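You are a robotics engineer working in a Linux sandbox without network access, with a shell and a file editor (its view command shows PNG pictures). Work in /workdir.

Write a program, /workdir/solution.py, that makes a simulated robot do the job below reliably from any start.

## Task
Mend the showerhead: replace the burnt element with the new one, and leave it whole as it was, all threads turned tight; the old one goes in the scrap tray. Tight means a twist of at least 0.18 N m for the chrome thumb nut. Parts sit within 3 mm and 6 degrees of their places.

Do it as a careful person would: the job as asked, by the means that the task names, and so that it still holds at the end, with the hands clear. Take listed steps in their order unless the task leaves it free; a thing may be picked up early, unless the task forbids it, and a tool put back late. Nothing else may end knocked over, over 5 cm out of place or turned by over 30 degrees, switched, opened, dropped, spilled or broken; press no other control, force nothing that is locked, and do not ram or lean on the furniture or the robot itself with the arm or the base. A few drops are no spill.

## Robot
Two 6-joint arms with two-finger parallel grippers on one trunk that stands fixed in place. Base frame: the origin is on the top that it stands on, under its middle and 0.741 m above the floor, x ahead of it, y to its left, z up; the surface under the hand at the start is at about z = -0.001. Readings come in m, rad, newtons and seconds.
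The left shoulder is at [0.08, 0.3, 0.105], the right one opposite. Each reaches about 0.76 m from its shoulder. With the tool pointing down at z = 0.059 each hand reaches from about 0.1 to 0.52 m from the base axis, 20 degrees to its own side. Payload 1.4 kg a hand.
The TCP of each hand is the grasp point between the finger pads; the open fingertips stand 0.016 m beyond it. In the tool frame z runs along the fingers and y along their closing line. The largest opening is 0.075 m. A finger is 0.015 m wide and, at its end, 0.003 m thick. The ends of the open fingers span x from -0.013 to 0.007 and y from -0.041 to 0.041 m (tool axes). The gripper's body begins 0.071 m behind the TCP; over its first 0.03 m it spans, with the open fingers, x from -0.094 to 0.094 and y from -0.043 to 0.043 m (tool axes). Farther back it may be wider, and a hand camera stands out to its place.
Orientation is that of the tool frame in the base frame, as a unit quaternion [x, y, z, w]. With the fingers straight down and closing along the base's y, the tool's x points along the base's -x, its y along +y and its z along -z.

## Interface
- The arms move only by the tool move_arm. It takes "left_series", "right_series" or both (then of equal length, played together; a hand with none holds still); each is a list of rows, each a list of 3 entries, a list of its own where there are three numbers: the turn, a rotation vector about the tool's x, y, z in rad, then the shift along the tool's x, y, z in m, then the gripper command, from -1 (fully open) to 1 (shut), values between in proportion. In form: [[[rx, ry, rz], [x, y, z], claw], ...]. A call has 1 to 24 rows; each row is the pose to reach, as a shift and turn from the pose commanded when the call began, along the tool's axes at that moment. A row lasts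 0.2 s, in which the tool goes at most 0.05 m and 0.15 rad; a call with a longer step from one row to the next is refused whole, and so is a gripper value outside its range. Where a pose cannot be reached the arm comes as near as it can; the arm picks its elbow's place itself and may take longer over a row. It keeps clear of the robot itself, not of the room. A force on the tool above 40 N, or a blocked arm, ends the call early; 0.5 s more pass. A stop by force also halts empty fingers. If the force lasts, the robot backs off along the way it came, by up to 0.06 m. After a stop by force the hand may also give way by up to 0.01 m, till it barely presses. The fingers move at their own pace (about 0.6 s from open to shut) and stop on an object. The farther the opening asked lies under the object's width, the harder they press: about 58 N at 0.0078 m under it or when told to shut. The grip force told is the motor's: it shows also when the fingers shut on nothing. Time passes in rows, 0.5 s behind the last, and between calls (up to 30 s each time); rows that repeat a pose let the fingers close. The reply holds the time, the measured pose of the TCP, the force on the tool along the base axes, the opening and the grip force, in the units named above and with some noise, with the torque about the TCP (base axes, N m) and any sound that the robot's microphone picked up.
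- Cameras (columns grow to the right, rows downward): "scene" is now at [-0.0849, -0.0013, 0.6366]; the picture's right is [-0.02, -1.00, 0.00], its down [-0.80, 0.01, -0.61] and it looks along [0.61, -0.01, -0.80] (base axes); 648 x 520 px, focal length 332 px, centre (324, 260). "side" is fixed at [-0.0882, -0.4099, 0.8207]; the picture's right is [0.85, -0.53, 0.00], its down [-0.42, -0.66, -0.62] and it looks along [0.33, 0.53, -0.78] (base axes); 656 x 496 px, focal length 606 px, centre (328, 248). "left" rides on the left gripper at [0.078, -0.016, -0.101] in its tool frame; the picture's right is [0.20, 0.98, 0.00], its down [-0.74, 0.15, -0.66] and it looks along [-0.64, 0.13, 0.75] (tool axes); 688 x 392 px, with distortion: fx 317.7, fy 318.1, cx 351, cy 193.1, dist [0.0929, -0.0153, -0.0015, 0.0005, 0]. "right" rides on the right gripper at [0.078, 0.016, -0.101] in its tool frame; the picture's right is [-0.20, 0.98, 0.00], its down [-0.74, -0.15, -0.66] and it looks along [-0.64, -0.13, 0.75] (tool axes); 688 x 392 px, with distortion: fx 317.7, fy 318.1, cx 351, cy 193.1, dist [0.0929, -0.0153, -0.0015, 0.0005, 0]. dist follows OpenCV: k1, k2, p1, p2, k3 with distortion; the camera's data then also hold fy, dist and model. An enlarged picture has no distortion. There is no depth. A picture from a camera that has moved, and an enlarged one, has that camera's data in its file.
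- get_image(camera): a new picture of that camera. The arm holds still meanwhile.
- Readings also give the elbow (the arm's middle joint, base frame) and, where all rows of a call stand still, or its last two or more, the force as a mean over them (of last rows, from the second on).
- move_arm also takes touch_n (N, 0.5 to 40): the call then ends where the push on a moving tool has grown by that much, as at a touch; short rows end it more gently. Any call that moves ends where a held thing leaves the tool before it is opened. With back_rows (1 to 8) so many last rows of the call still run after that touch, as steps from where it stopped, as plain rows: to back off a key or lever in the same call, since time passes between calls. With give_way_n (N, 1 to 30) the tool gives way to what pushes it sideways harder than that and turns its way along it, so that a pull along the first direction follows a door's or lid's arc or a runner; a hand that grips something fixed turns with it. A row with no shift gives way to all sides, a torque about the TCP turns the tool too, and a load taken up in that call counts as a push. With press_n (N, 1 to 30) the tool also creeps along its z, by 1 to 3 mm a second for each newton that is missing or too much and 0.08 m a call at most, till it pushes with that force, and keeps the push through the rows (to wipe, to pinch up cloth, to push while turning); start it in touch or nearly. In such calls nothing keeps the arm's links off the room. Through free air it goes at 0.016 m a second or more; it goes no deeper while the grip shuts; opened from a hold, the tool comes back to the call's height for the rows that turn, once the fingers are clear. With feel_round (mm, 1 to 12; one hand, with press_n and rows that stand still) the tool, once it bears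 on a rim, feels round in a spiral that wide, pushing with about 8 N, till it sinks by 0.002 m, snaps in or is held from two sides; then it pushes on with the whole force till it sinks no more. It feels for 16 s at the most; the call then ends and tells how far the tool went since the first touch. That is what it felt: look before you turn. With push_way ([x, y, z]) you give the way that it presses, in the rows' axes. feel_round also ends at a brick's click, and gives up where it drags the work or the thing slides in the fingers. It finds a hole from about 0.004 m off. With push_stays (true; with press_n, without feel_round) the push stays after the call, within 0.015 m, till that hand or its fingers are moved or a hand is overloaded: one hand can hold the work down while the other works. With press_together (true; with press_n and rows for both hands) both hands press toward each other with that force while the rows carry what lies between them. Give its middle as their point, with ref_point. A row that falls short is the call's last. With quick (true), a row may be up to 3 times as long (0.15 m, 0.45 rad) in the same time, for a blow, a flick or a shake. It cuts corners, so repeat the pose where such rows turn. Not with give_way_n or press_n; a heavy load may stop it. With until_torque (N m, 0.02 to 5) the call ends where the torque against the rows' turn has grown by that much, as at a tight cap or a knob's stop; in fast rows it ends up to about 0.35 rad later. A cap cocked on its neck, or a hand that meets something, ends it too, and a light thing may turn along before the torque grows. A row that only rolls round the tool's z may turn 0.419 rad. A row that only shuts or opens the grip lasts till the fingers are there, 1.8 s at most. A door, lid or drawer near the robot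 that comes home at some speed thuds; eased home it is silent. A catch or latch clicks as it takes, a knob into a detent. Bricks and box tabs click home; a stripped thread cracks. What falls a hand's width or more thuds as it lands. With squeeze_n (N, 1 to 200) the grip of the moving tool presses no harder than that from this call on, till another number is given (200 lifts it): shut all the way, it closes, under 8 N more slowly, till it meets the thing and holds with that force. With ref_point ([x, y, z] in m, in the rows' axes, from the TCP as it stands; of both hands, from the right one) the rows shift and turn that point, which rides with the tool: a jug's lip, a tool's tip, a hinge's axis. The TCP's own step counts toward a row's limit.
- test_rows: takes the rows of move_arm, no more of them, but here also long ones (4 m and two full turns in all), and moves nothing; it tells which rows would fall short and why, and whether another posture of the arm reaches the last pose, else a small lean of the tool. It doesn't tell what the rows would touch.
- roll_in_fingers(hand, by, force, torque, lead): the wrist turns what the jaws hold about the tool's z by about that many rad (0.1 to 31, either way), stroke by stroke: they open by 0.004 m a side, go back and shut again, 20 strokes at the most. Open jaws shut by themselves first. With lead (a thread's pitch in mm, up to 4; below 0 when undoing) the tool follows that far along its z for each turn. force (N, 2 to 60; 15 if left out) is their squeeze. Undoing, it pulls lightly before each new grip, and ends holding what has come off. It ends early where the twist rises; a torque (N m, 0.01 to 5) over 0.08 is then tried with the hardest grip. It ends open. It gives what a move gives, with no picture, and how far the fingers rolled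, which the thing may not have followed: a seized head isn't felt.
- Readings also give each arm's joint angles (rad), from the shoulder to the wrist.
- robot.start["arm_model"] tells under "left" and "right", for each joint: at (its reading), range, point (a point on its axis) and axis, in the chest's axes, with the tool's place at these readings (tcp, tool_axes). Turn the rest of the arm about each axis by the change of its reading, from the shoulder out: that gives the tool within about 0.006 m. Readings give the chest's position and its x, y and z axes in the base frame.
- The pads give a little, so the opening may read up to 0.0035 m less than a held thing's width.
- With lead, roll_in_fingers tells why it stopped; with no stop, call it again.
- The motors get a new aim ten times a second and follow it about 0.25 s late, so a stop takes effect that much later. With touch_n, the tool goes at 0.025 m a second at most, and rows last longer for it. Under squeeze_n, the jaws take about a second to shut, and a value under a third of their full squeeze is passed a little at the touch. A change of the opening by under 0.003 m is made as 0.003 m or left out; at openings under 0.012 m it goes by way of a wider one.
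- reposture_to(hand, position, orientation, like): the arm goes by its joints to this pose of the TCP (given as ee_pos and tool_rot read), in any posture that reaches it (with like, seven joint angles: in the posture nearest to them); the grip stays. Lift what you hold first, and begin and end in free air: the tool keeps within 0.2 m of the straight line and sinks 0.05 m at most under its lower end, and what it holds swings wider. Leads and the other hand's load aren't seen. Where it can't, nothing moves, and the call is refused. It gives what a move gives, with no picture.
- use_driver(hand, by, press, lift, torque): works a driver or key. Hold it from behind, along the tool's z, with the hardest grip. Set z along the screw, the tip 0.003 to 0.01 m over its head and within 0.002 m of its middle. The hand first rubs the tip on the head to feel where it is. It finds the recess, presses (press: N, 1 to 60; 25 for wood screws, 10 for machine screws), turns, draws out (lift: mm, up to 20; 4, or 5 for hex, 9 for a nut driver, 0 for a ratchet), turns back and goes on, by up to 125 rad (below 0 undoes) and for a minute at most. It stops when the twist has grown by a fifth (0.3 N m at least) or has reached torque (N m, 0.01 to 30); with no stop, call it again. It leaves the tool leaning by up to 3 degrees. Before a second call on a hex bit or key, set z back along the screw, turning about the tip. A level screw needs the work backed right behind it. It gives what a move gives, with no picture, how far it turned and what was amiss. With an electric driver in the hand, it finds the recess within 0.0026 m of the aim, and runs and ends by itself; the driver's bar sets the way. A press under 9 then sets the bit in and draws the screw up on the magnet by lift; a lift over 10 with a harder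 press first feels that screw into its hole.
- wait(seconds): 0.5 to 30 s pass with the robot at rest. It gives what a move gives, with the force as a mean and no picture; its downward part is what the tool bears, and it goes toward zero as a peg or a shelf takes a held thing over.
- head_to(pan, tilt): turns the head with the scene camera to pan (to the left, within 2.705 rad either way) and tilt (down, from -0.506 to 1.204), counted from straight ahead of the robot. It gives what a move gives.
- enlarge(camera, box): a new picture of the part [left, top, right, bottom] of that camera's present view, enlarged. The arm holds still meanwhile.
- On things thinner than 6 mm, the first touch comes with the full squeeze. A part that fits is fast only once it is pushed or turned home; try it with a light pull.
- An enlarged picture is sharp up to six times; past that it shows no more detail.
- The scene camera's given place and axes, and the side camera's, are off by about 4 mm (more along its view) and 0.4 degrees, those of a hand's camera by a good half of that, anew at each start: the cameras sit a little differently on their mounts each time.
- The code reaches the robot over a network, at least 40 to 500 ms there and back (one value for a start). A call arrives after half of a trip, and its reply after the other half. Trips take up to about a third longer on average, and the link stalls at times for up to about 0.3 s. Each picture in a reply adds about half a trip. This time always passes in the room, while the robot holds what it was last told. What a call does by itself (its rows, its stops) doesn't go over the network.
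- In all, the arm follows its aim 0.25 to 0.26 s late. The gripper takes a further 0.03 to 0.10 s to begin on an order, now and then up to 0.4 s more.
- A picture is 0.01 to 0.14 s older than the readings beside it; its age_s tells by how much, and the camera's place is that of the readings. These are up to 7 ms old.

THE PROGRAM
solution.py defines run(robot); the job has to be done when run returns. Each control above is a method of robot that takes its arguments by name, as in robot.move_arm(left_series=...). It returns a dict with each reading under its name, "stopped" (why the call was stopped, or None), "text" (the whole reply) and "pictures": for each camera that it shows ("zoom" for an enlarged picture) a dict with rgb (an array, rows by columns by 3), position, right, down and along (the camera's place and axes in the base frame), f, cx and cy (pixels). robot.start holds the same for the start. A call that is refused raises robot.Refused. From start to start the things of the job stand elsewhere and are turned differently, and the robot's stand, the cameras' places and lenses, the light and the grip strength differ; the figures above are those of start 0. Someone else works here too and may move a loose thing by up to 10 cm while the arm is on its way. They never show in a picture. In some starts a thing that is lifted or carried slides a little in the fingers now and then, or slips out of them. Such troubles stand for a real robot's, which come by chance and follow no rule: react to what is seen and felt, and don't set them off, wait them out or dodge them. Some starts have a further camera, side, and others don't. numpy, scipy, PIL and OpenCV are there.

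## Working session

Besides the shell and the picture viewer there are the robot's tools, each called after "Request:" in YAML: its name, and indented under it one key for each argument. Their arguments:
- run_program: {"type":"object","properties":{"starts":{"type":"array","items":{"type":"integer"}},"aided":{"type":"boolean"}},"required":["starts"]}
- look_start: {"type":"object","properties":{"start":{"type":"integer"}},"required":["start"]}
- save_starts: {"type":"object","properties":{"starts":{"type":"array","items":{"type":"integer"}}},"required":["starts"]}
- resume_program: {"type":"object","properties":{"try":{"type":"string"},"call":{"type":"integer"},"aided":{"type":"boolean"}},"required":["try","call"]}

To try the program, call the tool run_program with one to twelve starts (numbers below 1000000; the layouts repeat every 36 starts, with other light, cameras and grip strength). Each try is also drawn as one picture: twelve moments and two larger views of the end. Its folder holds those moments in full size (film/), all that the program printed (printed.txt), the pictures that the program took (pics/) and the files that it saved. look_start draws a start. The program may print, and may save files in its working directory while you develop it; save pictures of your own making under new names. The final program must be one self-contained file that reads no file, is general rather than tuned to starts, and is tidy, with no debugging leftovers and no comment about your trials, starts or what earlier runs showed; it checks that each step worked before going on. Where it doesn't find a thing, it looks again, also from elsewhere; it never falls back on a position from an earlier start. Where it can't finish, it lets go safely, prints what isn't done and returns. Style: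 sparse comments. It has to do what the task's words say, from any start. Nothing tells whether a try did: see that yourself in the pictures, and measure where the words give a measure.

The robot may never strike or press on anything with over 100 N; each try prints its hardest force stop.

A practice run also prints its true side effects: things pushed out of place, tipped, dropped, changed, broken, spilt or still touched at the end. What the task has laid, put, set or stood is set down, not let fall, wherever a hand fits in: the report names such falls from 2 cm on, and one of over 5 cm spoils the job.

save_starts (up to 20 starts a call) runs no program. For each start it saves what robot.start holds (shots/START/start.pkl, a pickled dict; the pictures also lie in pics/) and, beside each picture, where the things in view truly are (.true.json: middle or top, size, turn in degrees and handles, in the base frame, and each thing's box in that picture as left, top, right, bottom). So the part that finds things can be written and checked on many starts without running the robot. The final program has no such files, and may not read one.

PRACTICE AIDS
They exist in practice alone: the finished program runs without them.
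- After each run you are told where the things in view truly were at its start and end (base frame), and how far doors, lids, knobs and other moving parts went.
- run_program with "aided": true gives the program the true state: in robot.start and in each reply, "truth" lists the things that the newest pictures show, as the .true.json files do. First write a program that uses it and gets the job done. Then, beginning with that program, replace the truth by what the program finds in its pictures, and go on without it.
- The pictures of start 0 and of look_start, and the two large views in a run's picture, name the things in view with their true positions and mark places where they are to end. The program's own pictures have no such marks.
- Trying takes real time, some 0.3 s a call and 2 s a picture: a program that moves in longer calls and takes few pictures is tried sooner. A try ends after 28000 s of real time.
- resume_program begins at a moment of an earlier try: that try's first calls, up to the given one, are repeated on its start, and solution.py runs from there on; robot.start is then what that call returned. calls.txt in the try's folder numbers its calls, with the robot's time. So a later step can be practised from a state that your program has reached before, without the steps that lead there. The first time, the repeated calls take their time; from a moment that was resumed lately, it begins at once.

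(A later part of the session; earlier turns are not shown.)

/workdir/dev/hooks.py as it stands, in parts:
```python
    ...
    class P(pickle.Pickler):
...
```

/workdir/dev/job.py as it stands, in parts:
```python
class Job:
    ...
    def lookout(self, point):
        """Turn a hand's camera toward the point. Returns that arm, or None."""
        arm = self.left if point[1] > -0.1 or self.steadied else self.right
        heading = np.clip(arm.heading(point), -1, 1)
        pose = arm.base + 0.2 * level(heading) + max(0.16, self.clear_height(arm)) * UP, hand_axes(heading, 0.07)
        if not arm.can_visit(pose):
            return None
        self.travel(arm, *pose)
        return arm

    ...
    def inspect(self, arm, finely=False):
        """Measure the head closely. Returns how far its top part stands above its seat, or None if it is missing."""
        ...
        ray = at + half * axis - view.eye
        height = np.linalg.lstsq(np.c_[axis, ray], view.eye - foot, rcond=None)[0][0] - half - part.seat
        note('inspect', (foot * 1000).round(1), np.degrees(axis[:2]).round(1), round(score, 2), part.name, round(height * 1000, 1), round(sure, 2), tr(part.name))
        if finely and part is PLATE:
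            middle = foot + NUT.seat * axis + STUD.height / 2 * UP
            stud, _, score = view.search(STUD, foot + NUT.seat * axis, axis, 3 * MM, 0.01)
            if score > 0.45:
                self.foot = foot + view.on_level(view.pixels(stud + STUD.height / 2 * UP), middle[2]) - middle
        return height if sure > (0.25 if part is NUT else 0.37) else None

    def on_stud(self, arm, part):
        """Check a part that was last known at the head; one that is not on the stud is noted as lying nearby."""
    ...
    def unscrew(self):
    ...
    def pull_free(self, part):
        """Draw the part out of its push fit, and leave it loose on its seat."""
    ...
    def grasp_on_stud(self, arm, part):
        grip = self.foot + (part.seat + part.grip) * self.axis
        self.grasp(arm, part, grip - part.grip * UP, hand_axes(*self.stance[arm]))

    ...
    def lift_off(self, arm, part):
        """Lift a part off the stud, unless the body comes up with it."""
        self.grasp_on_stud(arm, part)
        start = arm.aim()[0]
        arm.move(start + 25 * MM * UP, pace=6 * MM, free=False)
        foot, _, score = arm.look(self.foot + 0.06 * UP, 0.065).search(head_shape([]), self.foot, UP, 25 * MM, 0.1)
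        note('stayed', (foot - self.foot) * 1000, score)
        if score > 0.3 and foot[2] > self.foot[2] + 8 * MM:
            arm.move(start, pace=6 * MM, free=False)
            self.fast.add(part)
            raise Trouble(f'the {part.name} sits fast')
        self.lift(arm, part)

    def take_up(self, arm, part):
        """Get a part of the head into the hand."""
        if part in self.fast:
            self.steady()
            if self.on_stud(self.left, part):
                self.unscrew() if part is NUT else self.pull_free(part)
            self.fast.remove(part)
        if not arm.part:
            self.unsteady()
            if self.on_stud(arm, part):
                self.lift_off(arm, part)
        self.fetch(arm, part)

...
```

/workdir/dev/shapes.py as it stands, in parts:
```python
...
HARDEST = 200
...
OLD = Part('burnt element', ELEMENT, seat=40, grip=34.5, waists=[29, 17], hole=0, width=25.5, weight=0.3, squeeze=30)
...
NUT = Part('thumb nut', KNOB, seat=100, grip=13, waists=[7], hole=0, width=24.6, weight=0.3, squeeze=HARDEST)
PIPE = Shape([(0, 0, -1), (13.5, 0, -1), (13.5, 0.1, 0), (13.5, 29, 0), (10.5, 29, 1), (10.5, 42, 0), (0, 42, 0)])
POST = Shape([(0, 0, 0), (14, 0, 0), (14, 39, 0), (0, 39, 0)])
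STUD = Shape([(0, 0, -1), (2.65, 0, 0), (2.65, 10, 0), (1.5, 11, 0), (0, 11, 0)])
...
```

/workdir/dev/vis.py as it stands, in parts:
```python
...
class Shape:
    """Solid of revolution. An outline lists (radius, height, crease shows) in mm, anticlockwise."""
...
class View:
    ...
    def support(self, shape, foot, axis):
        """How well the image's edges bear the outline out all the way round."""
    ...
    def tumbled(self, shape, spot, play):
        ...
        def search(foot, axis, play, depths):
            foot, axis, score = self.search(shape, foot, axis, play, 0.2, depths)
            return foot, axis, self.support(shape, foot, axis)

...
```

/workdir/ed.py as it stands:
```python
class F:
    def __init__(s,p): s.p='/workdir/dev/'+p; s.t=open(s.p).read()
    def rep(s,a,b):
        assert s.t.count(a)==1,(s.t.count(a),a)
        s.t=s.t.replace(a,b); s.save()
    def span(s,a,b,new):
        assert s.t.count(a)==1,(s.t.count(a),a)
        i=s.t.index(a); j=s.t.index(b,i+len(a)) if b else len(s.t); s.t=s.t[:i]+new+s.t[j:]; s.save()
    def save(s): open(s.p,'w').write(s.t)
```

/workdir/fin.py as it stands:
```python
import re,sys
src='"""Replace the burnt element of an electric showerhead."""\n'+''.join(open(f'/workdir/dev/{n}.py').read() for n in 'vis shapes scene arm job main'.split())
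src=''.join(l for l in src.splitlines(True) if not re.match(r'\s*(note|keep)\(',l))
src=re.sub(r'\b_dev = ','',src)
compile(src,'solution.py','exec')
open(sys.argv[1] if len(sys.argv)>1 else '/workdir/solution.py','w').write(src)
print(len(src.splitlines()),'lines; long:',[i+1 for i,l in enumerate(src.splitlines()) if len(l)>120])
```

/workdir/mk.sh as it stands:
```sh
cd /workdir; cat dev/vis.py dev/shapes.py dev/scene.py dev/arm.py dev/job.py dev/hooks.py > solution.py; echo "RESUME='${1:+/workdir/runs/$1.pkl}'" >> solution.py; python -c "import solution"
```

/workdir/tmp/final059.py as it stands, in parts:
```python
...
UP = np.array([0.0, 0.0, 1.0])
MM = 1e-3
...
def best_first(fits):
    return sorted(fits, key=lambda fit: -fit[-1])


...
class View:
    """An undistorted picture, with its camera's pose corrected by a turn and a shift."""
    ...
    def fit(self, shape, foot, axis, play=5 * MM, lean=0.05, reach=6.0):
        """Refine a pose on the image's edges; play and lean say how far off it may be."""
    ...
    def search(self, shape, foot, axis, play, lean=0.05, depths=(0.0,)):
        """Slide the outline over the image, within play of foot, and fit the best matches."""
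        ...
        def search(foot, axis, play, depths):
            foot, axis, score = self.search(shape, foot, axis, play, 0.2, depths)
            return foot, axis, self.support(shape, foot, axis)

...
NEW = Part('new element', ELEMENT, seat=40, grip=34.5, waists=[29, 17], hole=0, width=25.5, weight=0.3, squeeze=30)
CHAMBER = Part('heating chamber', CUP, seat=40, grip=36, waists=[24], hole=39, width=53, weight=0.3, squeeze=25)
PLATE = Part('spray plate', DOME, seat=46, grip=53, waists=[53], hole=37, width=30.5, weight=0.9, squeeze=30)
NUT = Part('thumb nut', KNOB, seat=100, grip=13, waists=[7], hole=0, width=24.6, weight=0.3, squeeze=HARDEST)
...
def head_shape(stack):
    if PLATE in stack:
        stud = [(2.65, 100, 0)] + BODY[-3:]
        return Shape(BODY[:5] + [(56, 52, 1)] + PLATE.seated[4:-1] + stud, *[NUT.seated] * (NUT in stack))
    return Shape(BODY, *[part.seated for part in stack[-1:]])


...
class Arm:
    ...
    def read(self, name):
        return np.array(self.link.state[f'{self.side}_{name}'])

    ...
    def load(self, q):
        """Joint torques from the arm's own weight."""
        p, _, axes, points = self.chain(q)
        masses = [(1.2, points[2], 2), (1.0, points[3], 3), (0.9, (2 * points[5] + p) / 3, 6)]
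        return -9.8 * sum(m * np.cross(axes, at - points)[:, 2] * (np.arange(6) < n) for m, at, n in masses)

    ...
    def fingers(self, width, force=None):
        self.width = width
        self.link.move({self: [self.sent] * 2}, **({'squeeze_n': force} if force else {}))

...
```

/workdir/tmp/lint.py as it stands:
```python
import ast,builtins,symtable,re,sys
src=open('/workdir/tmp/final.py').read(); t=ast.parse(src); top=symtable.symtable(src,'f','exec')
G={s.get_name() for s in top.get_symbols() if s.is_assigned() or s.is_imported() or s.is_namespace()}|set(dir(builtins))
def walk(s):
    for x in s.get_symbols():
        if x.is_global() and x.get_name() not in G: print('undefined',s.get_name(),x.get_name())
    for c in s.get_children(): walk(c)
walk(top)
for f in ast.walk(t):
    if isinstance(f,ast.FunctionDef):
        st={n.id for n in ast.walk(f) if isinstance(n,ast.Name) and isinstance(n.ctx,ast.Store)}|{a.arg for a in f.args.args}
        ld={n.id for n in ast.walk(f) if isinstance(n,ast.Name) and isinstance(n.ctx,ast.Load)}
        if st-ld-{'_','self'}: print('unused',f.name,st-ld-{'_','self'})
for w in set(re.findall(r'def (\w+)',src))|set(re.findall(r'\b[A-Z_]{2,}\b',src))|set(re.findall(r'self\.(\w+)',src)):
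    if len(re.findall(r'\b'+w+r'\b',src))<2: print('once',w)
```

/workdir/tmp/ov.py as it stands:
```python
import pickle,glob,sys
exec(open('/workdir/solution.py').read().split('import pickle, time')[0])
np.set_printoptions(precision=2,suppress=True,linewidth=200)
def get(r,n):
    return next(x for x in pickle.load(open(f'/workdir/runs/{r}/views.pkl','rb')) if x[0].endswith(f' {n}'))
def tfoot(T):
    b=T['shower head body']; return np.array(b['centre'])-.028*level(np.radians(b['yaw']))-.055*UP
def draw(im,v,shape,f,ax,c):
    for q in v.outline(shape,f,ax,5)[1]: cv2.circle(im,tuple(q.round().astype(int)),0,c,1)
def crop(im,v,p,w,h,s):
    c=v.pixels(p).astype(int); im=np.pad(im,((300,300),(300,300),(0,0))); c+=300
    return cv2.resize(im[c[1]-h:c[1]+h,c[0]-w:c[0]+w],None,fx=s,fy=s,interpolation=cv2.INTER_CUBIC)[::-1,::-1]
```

View /workdir/tmp/a.png

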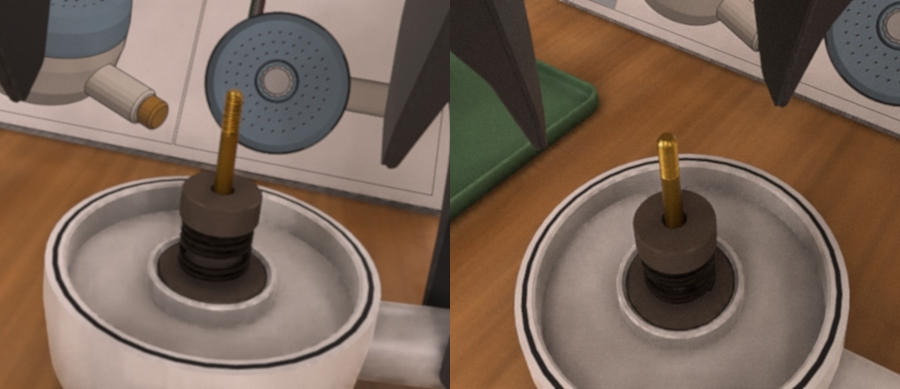

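```bash
cd /workdir && cat > tmp/t25.py <<'EOF'
exec(open('/workdir/tmp/ov.py').read())
import re,collections
from multiprocessing import Pool
ORDER=[NEW,CHAMBER,PLATE,NUT]
def work(d):
    out=[]
    L=[l for l in open(d+'/dbg.txt') if l.startswith('inspect')]
    V=[v for v in pickle.load(open(d+'/views.pkl','rb')) if v[0].startswith('inspect')]
    if len(L)!=len(V): return out
    for l,(tag,pic,T) in zip(L,V):
        m=re.match(r'inspect \[(.*?)\] \[.*?\] (\S+)( [a-z]+ [a-z]+)?',l)
        if not m or m[3]==' thumb nut': continue
        n={None:0,' burnt element':1,' new element':1,' heating chamber':2,' spray plate':3}[m[3]]
        part=ORDER[n]; view=View(pic); f0=np.array(m[1].split(),float)/1000
        foot,axis,score=view.search(head_shape(ORDER[:n+1]),f0,UP,15*MM,0.03,np.arange(-8,9,4)*MM)
        sure=best_first([view.fit(part.shape,foot+(part.seat+h*MM)*axis,axis,0.6*MM,0.01,4) for h in range(8)])[0][2]
        out.append((part.name,round(sure,2),d[5:],tag))
    return out
D=[d for d in glob.glob('runs/0[4-6]*') if d[5:8] in('043','050','052','053','054','056','060')]
with Pool(2) as P: R=sum(P.map(work,D),[])
for p in ORDER:
    v=sorted(r[1:] for r in R if r[0]==p.name); print(p.name,len(v),'median',v[len(v)//2][0],[x[0] for x in v[-8:]],v[-1])
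EOF
time python tmp/t25.py; grep -E 'inspect.*burnt element \S+ 0\.(1|2)' runs/0[3-6]*/dbg.txt | sed 's/  */ /g' | awk -F: '!s[$1]++' | cut -c1-150
for d in runs/05[2-6]*/dbg.txt; do awk '/^== /{p=$(NF-2)} /^stayed/{gsub(/[\[\]]/," "); if($NF>0.2) print p,$4,$NF}' $d; done | sort -k1,1 -k2,2g | awk '{if($1!=p){if(p)print p,n,"z",lo,hi,"score",a,b; p=$1;lo=$2;n=0;a=9;b=0} hi=$2;n++; if($3<a)a=$3; if($3>b)b=$3} END{print p,n,"z",lo,hi,"score",a,b}'
```

```text
new element 51 median 0.23 [0.24, 0.24, 0.25, 0.25, 0.25, 0.25, 0.26, 0.26] (0.26, '043_start17', 'inspect 560')
heating chamber 201 median 0.11 [0.14, 0.14, 0.14, 0.14, 0.14, 0.14, 0.14, 0.15] (0.15, '054_start20', 'inspect 415')
spray plate 145 median 0.18 [0.28, 0.3, 0.3, 0.3, 0.31, 0.33, 0.33, 0.38] (0.38, '043_start3', 'inspect 330')
thumb nut 144 median 0.15 [0.2, 0.2, 0.2, 0.21, 0.21, 0.29, 0.33, 0.34] (0.34, '050_start22', 'inspect 704')
runs/037_start13/dbg.txt:inspect [288.6 112. -7.7] [0.1 0.2] 0.43 burnt element -0.4 0.15 burnt:[298 116 50] y-85 t0
runs/038_start13/dbg.txt:inspect [287.5 110.6 -7.8] [0.1 0.2] 0.42 burnt element -0.4 0.15 burnt:[298 116 50] y-85 t0
runs/039_start13/dbg.txt:inspect [287.8 110.7 -7.7] [0.1 0.2] 0.42 burnt element -0.8 0.15 burnt:[298 116 50] y-85 t0
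runs/040_start13/dbg.txt:inspect [287.4 110.6 -7.9] [0.1 0.2] 0.42 burnt element -0.4 0.15 burnt:[298 116 50] y-85 t0
runs/041_start13/dbg.txt:inspect [287.8 111.3 -7.7] [0.1 0.2] 0.43 burnt element -0.5 0.15 burnt:[298 116 50] y-85 t0
runs/042_start13/dbg.txt:inspect [287.9 111.1 -7.5] [0.1 0.2] 0.43 burnt element -0.7 0.16 burnt:[298 116 50] y-85 t0
runs/044_start13/dbg.txt:inspect [294.2 111.2 -8.3] [ 0.1 -0.2] 0.63 burnt element 1.3 0.22 burnt:[339 102 54] y-114 t73
runs/045_start13/dbg.txt:inspect [292.7 115.1 -8.1] [ 0. -0.2] 0.64 burnt element -0.5 0.16 burnt:[305 91 49] y54 t108
runs/046_start13/dbg.txt:inspect [293.8 113.1 -8.1] [ 0.1 -0.2] 0.67 burnt element 0.5 0.2 burnt:[325 100 49] y-142 t108
chamber 38 z -1.875 0.628 score 0.3292915115343179 0.45786351904052164
element 36 z -0.566 0.565 score 0.6186956504654846 0.6939928974251681
real	1m51.003s
user	3m8.703s
sys	0m1.254s
```

```bash
cd /workdir && cat > tmp/e.py <<'EOF'
from ed import F
f=F('job.py')
f.rep("""        return height if sure > (0.25 if part is NUT else 0.37) else None
""","""        return height if sure > LEAST_FIT[part] else None
""")
f.rep("""        arm = self.left
        self.grasp_on_stud(arm, part)
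        arm.fingers(0, HARDEST)
""","""        arm = self.left
        self.inspect(arm)
        self.grasp_on_stud(arm, part)
        arm.fingers(0, HARDEST)
""")
f.rep("""            if self.on_stud(self.left, part):
                self.unscrew() if part is NUT else self.pull_free(part)
""","""            if part is not NUT:
                self.pull_free(part)
            elif self.on_stud(self.left, part):
                self.unscrew()
""")
f.rep("if score > 0.3 and foot[2] > self.foot[2] + 8 * MM:","if score > 0.25 and foot[2] > self.foot[2] + 4 * MM:")
f=F('shapes.py')
f.rep("""PIPE = Shape(""","""LEAST_FIT = {OLD: 0.3, NEW: 0.33, CHAMBER: 0.37, PLATE: 0.46, NUT: 0.27}
PIPE = Shape(""")
f=F('vis.py')
f.rep("foot, axis, score = self.search(shape, foot, axis, play, 0.2, depths)","foot, axis, _ = self.search(shape, foot, axis, play, 0.2, depths)")
EOF
PYTHONPATH=. python tmp/e.py; ./mk.sh; cat > tmp/t26.py <<'EOF'
exec(open('/workdir/tmp/ov.py').read())
import re
d='runs/050_start22'
L=[l for l in open(d+'/dbg.txt') if l.startswith('inspect')]
V=[v for v in pickle.load(open(d+'/views.pkl','rb')) if v[0].startswith('inspect')]
i=[v[0] for v in V].index('inspect 704'); ims=[]
for l,(tag,pic,T) in list(zip(L,V))[i:i+3]:
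    view=View(pic); f0=np.array(re.match(r'inspect \[(.*?)\]',l)[1].split(),float)/1000
    foot,axis,score=view.search(head_shape([NEW,CHAMBER,PLATE,NUT]),f0,UP,15*MM,0.03,np.arange(-8,9,4)*MM)
    f,a,s=best_first([view.fit(NUT.shape,foot+(NUT.seat+h*MM)*axis,axis,0.6*MM,0.01,4) for h in range(8)])[0]
    print(tag,round(s,2),round(view.support(NUT.shape,f,a),2),round(view.search(STUD, foot + NUT.seat * axis, axis, 3 * MM, 0.01)[2],2))
    im=view.rgb.copy(); draw(im,view,NUT.shape,f,a,(255,0,0)); ims.append(crop(im,view,f,110,100,1.5))
cv2.imwrite('tmp/a.png',np.hstack(ims)[...,::-1])
EOF
python tmp/t26.py
```

```text
inspect 704 0.34 0.27 0.81
inspect 726 0.33 0.25 0.78
inspect 763 0.63 0.6 0.32
```

View /workdir/tmp/a.png

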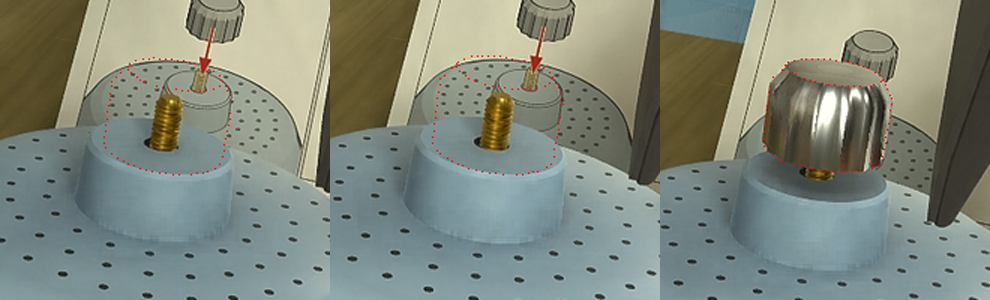

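```bash
cd /workdir && python fin.py && cp solution.py tmp/final.py && python tmp/lint.py; rm -rf dev_old9; cp -r dev dev_old9; diff tmp/final059.py solution.py
```

```text
1722 lines; long: []
unused edges {'axis', 'spacing', 'eye'}
once run
once INTER_AREA
once DIST_C
once TCP
268c268
<             foot, axis, score = self.search(shape, foot, axis, play, 0.2, depths)
---
>             foot, axis, _ = self.search(shape, foot, axis, play, 0.2, depths)
306a307
> LEAST_FIT = {OLD: 0.3, NEW: 0.33, CHAMBER: 0.37, PLATE: 0.46, NUT: 0.27}
954c955
<         return height if sure > (0.25 if part is NUT else 0.37) else None
---
>         return height if sure > LEAST_FIT[part] else None
1451a1453
>         self.inspect(arm)
1491c1493
<         if score > 0.3 and foot[2] > self.foot[2] + 8 * MM:
---
>         if score > 0.25 and foot[2] > self.foot[2] + 4 * MM:
1501,1502c1503,1506
<             if self.on_stud(self.left, part):
<                 self.unscrew() if part is NUT else self.pull_free(part)
---
>             if part is not NUT:
>                 self.pull_free(part)
>             elif self.on_stud(self.left, part):
>                 self.unscrew()
```

Request:
run_program:
  starts: [143,179,171,166,168,161,159,148,174,147,152,157]

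```text
start 143: the program ran to its end; ended at 1646 s after 1047 calls; force stops 0; side effects: none; picture: runs/061_start143/film.png
truly, at the start (base frame, m): shower head body middle [0.286, -0.127, 0.05], turned -50.0 degrees; pale blue spray plate middle [0.268, -0.105, 0.068], turned -50.0 degrees; new element middle [0.267, 0.071, 0.017], turned -99.0 degrees; chrome thumb nut middle [0.268, -0.105, 0.104], turned -50.0 degrees; scrap tray inside top [0.268, -0.352, -0.001], turned -63.0 degrees; scrap tray middle [0.268, -0.352, 0.001], turned -63.0 degrees; shower parts tray middle [0.272, 0.136, 0.001], turned -97.0 degrees; shower head leaflet middle [0.549, -0.039, 0.127], turned -100.0 degrees
truly, at the end (base frame, m): shower head body middle [0.304, -0.123, 0.05], turned -50.0 degrees; pale blue spray plate middle [0.286, -0.102, 0.068], turned -78.0 degrees; new element middle [0.286, -0.102, 0.053], turned -19.0 degrees; chrome thumb nut middle [0.286, -0.102, 0.104], turned -6.0 degrees; burnt element middle [0.316, -0.348, 0.017], turned -146.0 degrees; scrap tray inside top [0.268, -0.352, -0.001], turned -63.0 degrees; scrap tray middle [0.268, -0.352, 0.001], turned -63.0 degrees; shower parts tray middle [0.272, 0.136, 0.001], turned -97.0 degrees
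The showerhead is mended; its thumb nut was tightened with 0.39 N m.

start 179: the program ran to its end; ended at 1865 s after 992 calls; force stops 0; side effects: none; picture: runs/061_start179/film.png
truly, at the start (base frame, m): shower head body middle [0.286, -0.127, 0.048], turned -50.0 degrees; pale blue spray plate middle [0.268, -0.105, 0.065], turned -50.0 degrees; new element middle [0.267, 0.071, 0.014], turned -99.0 degrees; chrome thumb nut middle [0.268, -0.105, 0.101], turned -50.0 degrees; scrap tray inside top [0.268, -0.352, -0.004], turned -63.0 degrees; scrap tray middle [0.268, -0.352, -0.001], turned -63.0 degrees; shower parts tray middle [0.272, 0.136, -0.001], turned -97.0 degrees; shower head leaflet middle [0.549, -0.039, 0.125], turned -100.0 degrees
truly, at the end (base frame, m): shower head body middle [0.302, -0.119, 0.048], turned -51.0 degrees; pale blue spray plate middle [0.284, -0.097, 0.065], turned -81.0 degrees; new element middle [0.284, -0.097, 0.051], turned -21.0 degrees; chrome thumb nut middle [0.284, -0.097, 0.101], turned -8.0 degrees; burnt element middle [0.249, -0.384, 0.014], turned -173.0 degrees; scrap tray inside top [0.268, -0.352, -0.004], turned -63.0 degrees; scrap tray middle [0.268, -0.352, -0.001], turned -63.0 degrees; shower parts tray middle [0.272, 0.136, -0.001], turned -97.0 degrees
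The showerhead is mended; its thumb nut was tightened with 0.37 N m.

start 171: the program ran to its end; ended at 1406 s after 837 calls; force stops 0; side effects: none; picture: runs/061_start171/film.png
truly, at the start (base frame, m): shower head body middle [0.187, 0.034, 0.048], turned -88.0 degrees; pale blue spray plate middle [0.186, 0.062, 0.066], turned -88.0 degrees; new element middle [0.225, 0.278, 0.015], turned -162.0 degrees; chrome thumb nut middle [0.186, 0.062, 0.102], turned -88.0 degrees; scrap tray inside top [0.263, -0.164, -0.003], turned -106.0 degrees; shower parts tray middle [0.256, 0.307, -0.001], turned -86.0 degrees; scrap tray middle [0.263, -0.164, -0.001], turned -106.0 degrees; shower head leaflet middle [0.558, -0.022, 0.125], turned -86.0 degrees
truly, at the end (base frame, m): shower head body middle [0.192, 0.036, 0.048], turned -85.0 degrees; pale blue spray plate middle [0.19, 0.063, 0.066], turned -79.0 degrees; new element middle [0.19, 0.064, 0.051], turned 163.0 degrees; chrome thumb nut middle [0.19, 0.064, 0.102], turned -14.0 degrees; burnt element middle [0.271, -0.163, 0.015], turned -124.0 degrees; scrap tray inside top [0.263, -0.164, -0.003], turned -106.0 degrees; shower parts tray middle [0.256, 0.307, -0.001], turned -86.0 degrees; scrap tray middle [0.263, -0.164, -0.001], turned -106.0 degrees
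The showerhead is mended; its thumb nut was tightened with 0.36 N m.

start 166: the program ran to its end; ended at 1635 s after 1072 calls; force stops 0; side effects: none; picture: runs/061_start166/film.png
truly, at the start (base frame, m): shower head body middle [0.221, -0.174, 0.048], turned -85.0 degrees; pale blue spray plate middle [0.219, -0.146, 0.066], turned -85.0 degrees; new element middle [0.248, 0.11, 0.015], turned 33.0 degrees; chrome thumb nut middle [0.219, -0.146, 0.101], turned -85.0 degrees; scrap tray inside top [0.358, -0.447, -0.003], turned -116.0 degrees; shower head leaflet middle [0.578, -0.198, 0.125], turned -90.0 degrees; scrap tray middle [0.358, -0.447, -0.001], turned -116.0 degrees; shower parts tray middle [0.265, 0.105, -0.001], turned -91.0 degrees
truly, at the end (base frame, m): shower head body middle [0.219, -0.175, 0.048], turned -91.0 degrees; pale blue spray plate middle [0.22, -0.148, 0.066], turned -108.0 degrees; new element middle [0.22, -0.147, 0.051], turned 73.0 degrees; chrome thumb nut middle [0.22, -0.147, 0.102], turned -47.0 degrees; burnt element middle [0.355, -0.456, 0.015], turned -169.0 degrees; scrap tray inside top [0.358, -0.447, -0.003], turned -116.0 degrees; scrap tray middle [0.358, -0.447, -0.001], turned -116.0 degrees
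The showerhead is mended; its thumb nut was tightened with 0.30 N m.

start 168: the program ran to its end; ended at 1805 s after 1040 calls; force stops 0; side effects: none; picture: runs/061_start168/film.png
truly, at the start (base frame, m): shower head body middle [0.31, -0.21, 0.049], turned -80.0 degrees; pale blue spray plate middle [0.305, -0.183, 0.067], turned -80.0 degrees; new element middle [0.209, 0.05, 0.016], turned 37.0 degrees; chrome thumb nut middle [0.305, -0.183, 0.102], turned -80.0 degrees; scrap tray inside top [0.263, -0.432, -0.002], turned -110.0 degrees; shower head leaflet middle [0.552, -0.21, 0.126], turned -88.0 degrees; scrap tray middle [0.263, -0.432, 0.0], turned -110.0 degrees; shower parts tray middle [0.188, 0.107, 0.0], turned -80.0 degrees
truly, at the end (base frame, m): shower head body middle [0.306, -0.213, 0.049], turned -82.0 degrees; pale blue spray plate middle [0.302, -0.184, 0.067], turned -91.0 degrees; new element middle [0.302, -0.185, 0.052], turned 106.0 degrees; chrome thumb nut middle [0.302, -0.185, 0.103], turned -36.0 degrees; burnt element middle [0.265, -0.433, 0.016], turned -176.0 degrees; scrap tray inside top [0.263, -0.432, -0.002], turned -110.0 degrees; scrap tray middle [0.263, -0.432, 0.0], turned -110.0 degrees
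The showerhead is mended; its thumb nut was tightened with 0.42 N m.

start 161: the program ran to its end; ended at 1381 s after 913 calls; force stops 0; side effects: none; picture: runs/061_start161/film.png
truly, at the start (base frame, m): shower head body middle [0.19, 0.109, 0.046], turned -117.0 degrees; pale blue spray plate middle [0.202, 0.134, 0.063], turned -117.0 degrees; new element middle [0.235, 0.349, 0.012], turned -21.0 degrees; chrome thumb nut middle [0.202, 0.134, 0.099], turned -117.0 degrees; scrap tray inside top [0.241, -0.115, -0.006], turned -53.0 degrees; shower parts tray middle [0.256, 0.376, -0.003], turned -90.0 degrees; scrap tray middle [0.241, -0.115, -0.003], turned -53.0 degrees; shower head leaflet middle [0.527, 0.027, 0.123], turned -103.0 degrees
truly, at the end (base frame, m): shower head body middle [0.198, 0.106, 0.046], turned -117.0 degrees; pale blue spray plate middle [0.21, 0.131, 0.063], turned -118.0 degrees; new element middle [0.21, 0.131, 0.049], turned -96.0 degrees; chrome thumb nut middle [0.21, 0.131, 0.099], turned -43.0 degrees; burnt element middle [0.256, -0.112, 0.012], turned -112.0 degrees; scrap tray inside top [0.241, -0.115, -0.006], turned -53.0 degrees; shower parts tray middle [0.256, 0.376, -0.003], turned -90.0 degrees
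The showerhead is mended; its thumb nut was tightened with 0.38 N m.

start 159: the program ran to its end; ended at 1477 s after 955 calls; force stops 0; side effects: none; picture: runs/061_start159/film.png
truly, at the start (base frame, m): shower head body middle [0.282, -0.104, 0.048], turned -78.0 degrees; pale blue spray plate middle [0.276, -0.077, 0.065], turned -78.0 degrees; new element middle [0.274, 0.163, 0.014], turned 116.0 degrees; chrome thumb nut middle [0.276, -0.077, 0.101], turned -78.0 degrees; scrap tray inside top [0.343, -0.356, -0.004], turned -112.0 degrees; scrap tray middle [0.343, -0.356, -0.001], turned -112.0 degrees; shower parts tray middle [0.273, 0.173, -0.001], turned -91.0 degrees; shower head leaflet middle [0.597, -0.117, 0.125], turned -78.0 degrees
truly, at the end (base frame, m): shower head body middle [0.287, -0.104, 0.048], turned -79.0 degrees; pale blue spray plate middle [0.282, -0.077, 0.065], turned -86.0 degrees; new element middle [0.282, -0.076, 0.051], turned 164.0 degrees; chrome thumb nut middle [0.282, -0.076, 0.101], turned -31.0 degrees; burnt element middle [0.339, -0.361, 0.014], turned -145.0 degrees; scrap tray inside top [0.343, -0.356, -0.004], turned -112.0 degrees; scrap tray middle [0.343, -0.356, -0.001], turned -112.0 degrees; shower parts tray middle [0.273, 0.173, -0.001], turned -91.0 degrees
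The showerhead is mended; its thumb nut was tightened with 0.27 N m.

start 148: the program ran to its end; ended at 1722 s after 957 calls; force stops 0; side effects: none; picture: runs/061_start148/film.png
truly, at the start (base frame, m): shower head body middle [0.322, -0.084, 0.054], turned -135.0 degrees; pale blue spray plate middle [0.342, -0.065, 0.071], turned -135.0 degrees; new element middle [0.237, 0.163, 0.02], turned 62.0 degrees; chrome thumb nut middle [0.342, -0.065, 0.107], turned -135.0 degrees; scrap tray inside top [0.274, -0.292, 0.002], turned -96.0 degrees; scrap tray middle [0.274, -0.292, 0.005], turned -96.0 degrees; shower parts tray middle [0.277, 0.16, 0.005], turned -97.0 degrees; shower head leaflet middle [0.571, -0.001, 0.131], turned -82.0 degrees
truly, at the end (base frame, m): shower head body middle [0.33, -0.085, 0.054], turned -128.0 degrees; pale blue spray plate middle [0.347, -0.062, 0.071], turned -128.0 degrees; new element middle [0.348, -0.063, 0.056], turned 51.0 degrees; chrome thumb nut middle [0.348, -0.063, 0.107], turned -90.0 degrees; burnt element middle [0.273, -0.289, 0.02], turned -155.0 degrees; scrap tray inside top [0.274, -0.292, 0.002], turned -96.0 degrees; scrap tray middle [0.274, -0.292, 0.005], turned -96.0 degrees; shower parts tray middle [0.277, 0.16, 0.005], turned -97.0 degrees
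The showerhead is mended; its thumb nut was tightened with 0.38 N m.

start 174: the program ran to its end; ended at 1667 s after 980 calls; force stops 0; side effects: none; picture: runs/061_start174/film.png
truly, at the start (base frame, m): shower head body middle [0.362, -0.068, 0.055], turned -71.0 degrees; pale blue spray plate middle [0.352, -0.042, 0.073], turned -71.0 degrees; new element middle [0.3, 0.213, 0.022], turned -177.0 degrees; chrome thumb nut middle [0.352, -0.042, 0.108], turned -71.0 degrees; scrap tray inside top [0.254, -0.279, 0.004], turned -91.0 degrees; shower parts tray middle [0.339, 0.21, 0.006], turned -96.0 degrees; scrap tray middle [0.254, -0.279, 0.006], turned -91.0 degrees; shower head leaflet middle [0.596, -0.009, 0.132], turned -90.0 degrees
truly, at the end (base frame, m): shower head body middle [0.369, -0.065, 0.055], turned -71.0 degrees; pale blue spray plate middle [0.36, -0.039, 0.073], turned -100.0 degrees; new element middle [0.36, -0.038, 0.058], turned -139.0 degrees; chrome thumb nut middle [0.36, -0.038, 0.109], turned -9.0 degrees; burnt element middle [0.287, -0.277, 0.022], turned -113.0 degrees; scrap tray inside top [0.254, -0.279, 0.004], turned -91.0 degrees; scrap tray middle [0.254, -0.279, 0.006], turned -91.0 degrees; shower parts tray middle [0.339, 0.21, 0.006], turned -96.0 degrees
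The showerhead is mended; its thumb nut was tightened with 0.35 N m.

start 147: the program ran to its end; ended at 1399 s after 891 calls; force stops 0; side effects: none; picture: runs/061_start147/film.png
truly, at the start (base frame, m): shower head body middle [0.21, 0.023, 0.047], turned -69.0 degrees; pale blue spray plate middle [0.199, 0.049, 0.064], turned -69.0 degrees; new element middle [0.233, 0.213, 0.013], turned -177.0 degrees; chrome thumb nut middle [0.199, 0.049, 0.1], turned -69.0 degrees; scrap tray inside top [0.319, -0.184, -0.005], turned -72.0 degrees; shower parts tray middle [0.3, 0.245, -0.002], turned -85.0 degrees; scrap tray middle [0.319, -0.184, -0.002], turned -72.0 degrees; shower head leaflet middle [0.559, 0.066, 0.124], turned -85.0 degrees
truly, at the end (base frame, m): shower head body middle [0.215, 0.022, 0.047], turned -70.0 degrees; pale blue spray plate middle [0.206, 0.048, 0.064], turned -58.0 degrees; new element middle [0.205, 0.048, 0.049], turned -175.0 degrees; chrome thumb nut middle [0.205, 0.048, 0.1], turned 23.0 degrees; burnt element middle [0.313, -0.184, 0.013], turned -136.0 degrees; scrap tray inside top [0.319, -0.184, -0.005], turned -72.0 degrees; shower parts tray middle [0.3, 0.245, -0.002], turned -85.0 degrees; scrap tray middle [0.319, -0.184, -0.002], turned -72.0 degrees
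The showerhead is mended; its thumb nut was tightened with 0.36 N m.

start 152: the program ran to its end; ended at 1485 s after 895 calls; force stops 0; side effects: none; picture: runs/061_start152/film.png
truly, at the start (base frame, m): shower head body middle [0.309, -0.024, 0.055], turned -39.0 degrees; pale blue spray plate middle [0.287, -0.006, 0.073], turned -39.0 degrees; new element middle [0.262, 0.218, 0.022], turned -125.0 degrees; chrome thumb nut middle [0.287, -0.006, 0.109], turned -39.0 degrees; scrap tray inside top [0.314, -0.246, 0.004], turned -107.0 degrees; scrap tray middle [0.314, -0.246, 0.006], turned -107.0 degrees; shower parts tray middle [0.271, 0.276, 0.006], turned -87.0 degrees; shower head leaflet middle [0.576, 0.118, 0.133], turned -81.0 degrees
truly, at the end (base frame, m): shower head body middle [0.322, -0.023, 0.055], turned -40.0 degrees; pale blue spray plate middle [0.301, -0.005, 0.073], turned -49.0 degrees; chrome thumb nut middle [0.301, -0.005, 0.109], turned 50.0 degrees; burnt element middle [0.353, -0.273, 0.022], turned -141.0 degrees; scrap tray inside top [0.314, -0.246, 0.004], turned -107.0 degrees; shower parts tray middle [0.271, 0.276, 0.006], turned -87.0 degrees; scrap tray middle [0.314, -0.246, 0.006], turned -107.0 degrees
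The showerhead is mended; its thumb nut was tightened with 0.38 N m.

start 157: the program ran to its end; ended at 1331 s after 876 calls; force stops 0; side effects: none; picture: runs/061_start157/film.png
truly, at the start (base frame, m): shower head body middle [0.305, 0.09, 0.051], turned -71.0 degrees; pale blue spray plate middle [0.296, 0.117, 0.069], turned -71.0 degrees; new element middle [0.247, 0.39, 0.018], turned 99.0 degrees; chrome thumb nut middle [0.296, 0.117, 0.105], turned -71.0 degrees; scrap tray inside top [0.288, -0.125, 0.0], turned -100.0 degrees; shower parts tray middle [0.311, 0.375, 0.002], turned -89.0 degrees; scrap tray middle [0.288, -0.125, 0.002], turned -100.0 degrees; shower head leaflet middle [0.542, 0.046, 0.128], turned -87.0 degrees
truly, at the end (base frame, m): shower head body middle [0.319, 0.088, 0.051], turned -71.0 degrees; pale blue spray plate middle [0.31, 0.115, 0.069], turned -73.0 degrees; new element middle [0.31, 0.114, 0.054], turned 89.0 degrees; chrome thumb nut middle [0.31, 0.114, 0.105], turned -87.0 degrees; burnt element middle [0.249, -0.132, 0.018], turned -115.0 degrees; scrap tray inside top [0.288, -0.125, 0.0], turned -100.0 degrees; shower parts tray middle [0.311, 0.375, 0.002], turned -89.0 degrees; scrap tray middle [0.288, -0.125, 0.002], turned -100.0 degrees
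The showerhead is mended; its thumb nut was tightened with 0.41 N m.
```

```bash
cd /workdir && cmp solution.py tmp/final.py && echo same && wc -l solution.py && ls runs/061_start152 && ls runs/061_start152/pics | head -100 && cat runs/061_start152/printed.txt
```

```text
same
1722 solution.py
calls.txt
film
film.png
pics
printed.txt
solution.py
000_left.json
000_left.png
000_right.json
000_right.png
000_scene.json
000_scene.png
000_side.json
000_side.png
008_zoom.json
008_zoom.png
015_zoom.json
015_zoom.png
016_scene.json
016_scene.png
017_side.json
017_side.png
018_zoom.json
018_zoom.png
019_zoom.json
019_zoom.png
024_zoom.json
024_zoom.png
028_zoom.json
028_zoom.png
033_zoom.json
033_zoom.png
037_zoom.json
037_zoom.png
042_zoom.json
042_zoom.png
051_zoom.json
051_zoom.png
055_zoom.json
055_zoom.png
060_zoom.json
060_zoom.png
065_zoom.json
065_zoom.png
069_zoom.json
069_zoom.png
074_zoom.json
074_zoom.png
075_zoom.json
075_zoom.png
076_zoom.json
076_zoom.png
077_zoom.json
077_zoom.png
078_zoom.json
078_zoom.png
079_zoom.json
079_zoom.png
080_zoom.json
080_zoom.png
082_zoom.json
082_zoom.png
090_zoom.json
090_zoom.png
091_zoom.json
091_zoom.png
103_zoom.json
103_zoom.png
123_zoom.json
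123_zoom.png
124_zoom.json
124_zoom.png
125_zoom.json
125_zoom.png
127_zoom.json
127_zoom.png
128_zoom.json
128_zoom.png
144_zoom.json
144_zoom.png
149_zoom.json
149_zoom.png
210_zoom.json
210_zoom.png
269_zoom.json
269_zoom.png
344_zoom.json
344_zoom.png
358_zoom.json
358_zoom.png
366_zoom.json
366_zoom.png
387_zoom.json
387_zoom.png
391_zoom.json
391_zoom.png
400_zoom.json
400_zoom.png
421_zoom.json
421_zoom.png
422_zoom.json
422_zoom.png
436_zoom.json
436_zoom.png
487_zoom.json
487_zoom.png
The showerhead is mended; its thumb nut was tightened with 0.38 N m.
```

View /workdir/runs/061_start152/film.png

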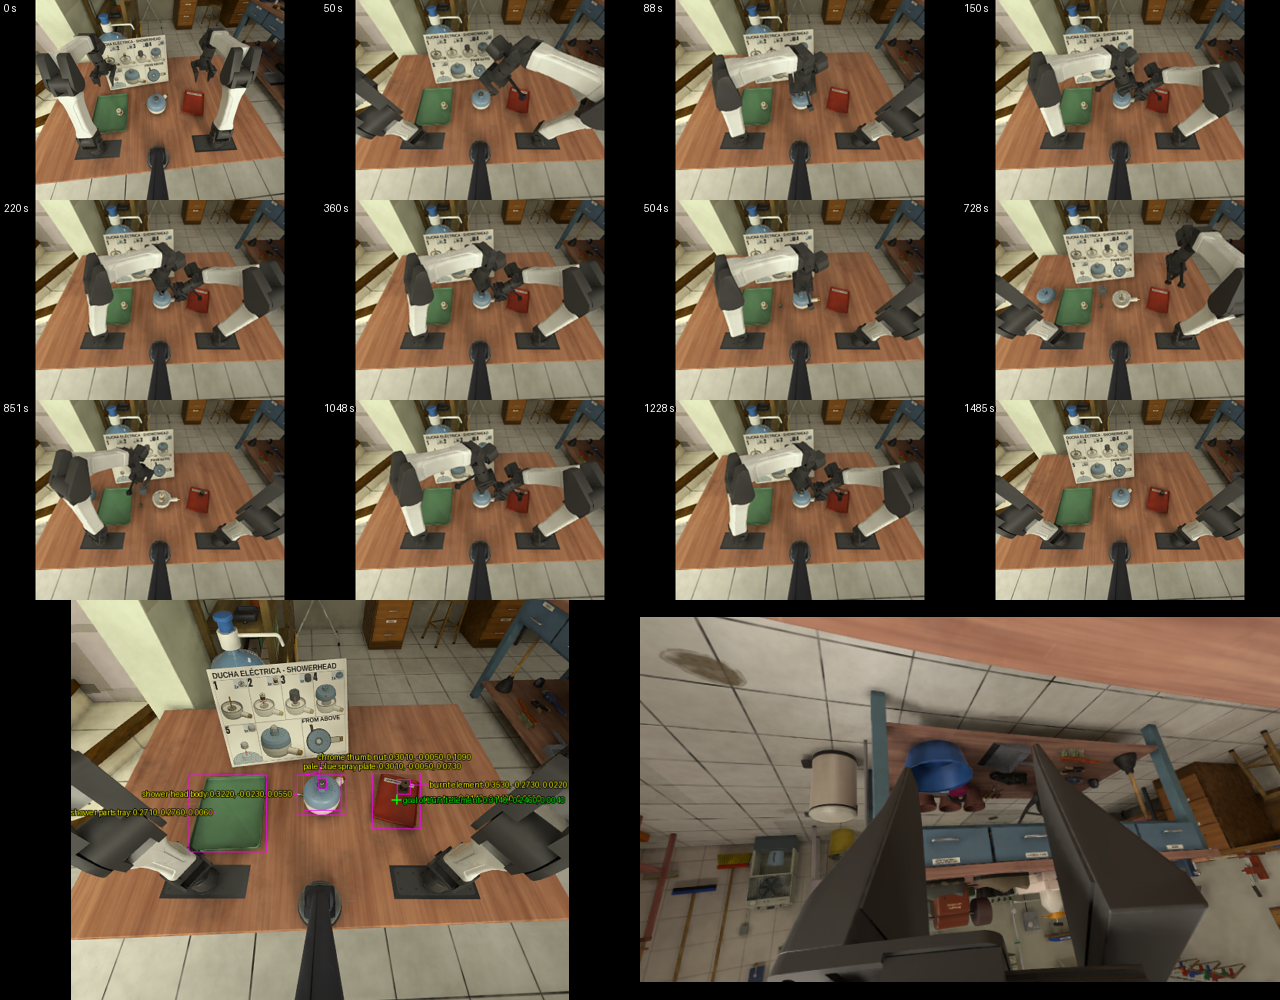

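```bash
cd /workdir && python - <<'E'
from PIL import Image, ImageDraw
names=['344','358','366','387','391','400','421','422','436','487']
W,H=400,320
im=Image.new('RGB',(W*4,H*3))
for i,n in enumerate(names):
    p=Image.open(f'runs/061_start152/pics/{n}_zoom.png').convert('RGB')
    p.thumbnail((W,H))
    ImageDraw.Draw(p).text((4,4),n,fill=(255,255,0))
    im.paste(p,((i%4)*W,(i//4)*H))
im.save('tmp/check152.png')
E
ls runs/061_start152/film; grep -n "enlarge" runs/061_start152/calls.txt | tail -50 | cut -c1-140; grep -nE "open\(|np\.load|pickle|imread|imwrite|\.save\(|truth" solution.py
```

```text
00_0s.png
01_50s.png
02_88s.png
03_150s.png
04_220s.png
05_360s.png
06_504s.png
07_728s.png
08_851s.png
09_1048s.png
10_1228s.png
11_1485s.png
129:129 140.8 s enlarge
182:182 242.6 s enlarge
235:235 344.5 s enlarge
304:304 482.2 s enlarge
317:317 503.7 s enlarge
325:325 517.3 s enlarge
345:345 551.2 s enlarge
349:349 558.2 s enlarge
357:357 570.5 s enlarge
377:377 605.4 s enlarge
378:378 606.1 s enlarge
391:391 628.1 s enlarge
440:440 690.5 s enlarge
451:451 710.3 s enlarge
458:458 721.8 s enlarge
477:477 754.3 s enlarge
478:478 755.4 s enlarge
483:483 765.8 s enlarge
490:490 772.9 s enlarge
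495:495 777.2 s enlarge
502:502 790.2 s enlarge
538:538 832.2 s enlarge
542:542 839.1 s enlarge
549:549 846.8 s enlarge
554:554 851.0 s enlarge
564:564 868.1 s enlarge
584:584 904.2 s enlarge
588:588 910.9 s enlarge
595:595 919.6 s enlarge
600:600 924.7 s enlarge
608:608 940.9 s enlarge
625:625 971.2 s enlarge
629:629 978.4 s enlarge
630:630 978.9 s enlarge
645:645 1005.2 s enlarge
652:652 1013.0 s enlarge
657:657 1017.0 s enlarge
667:667 1033.0 s enlarge
684:684 1059.1 s enlarge
734:734 1172.7 s enlarge
786:786 1290.2 s enlarge
831:831 1383.8 s enlarge
853:853 1418.7 s enlarge
866:866 1440.5 s enlarge
867:867 1441.0 s enlarge
870:870 1447.4 s enlarge
892:892 1483.4 s enlarge
893:893 1483.9 s enlarge
894:894 1484.5 s enlarge
895:895 1485.1 s enlarge
```

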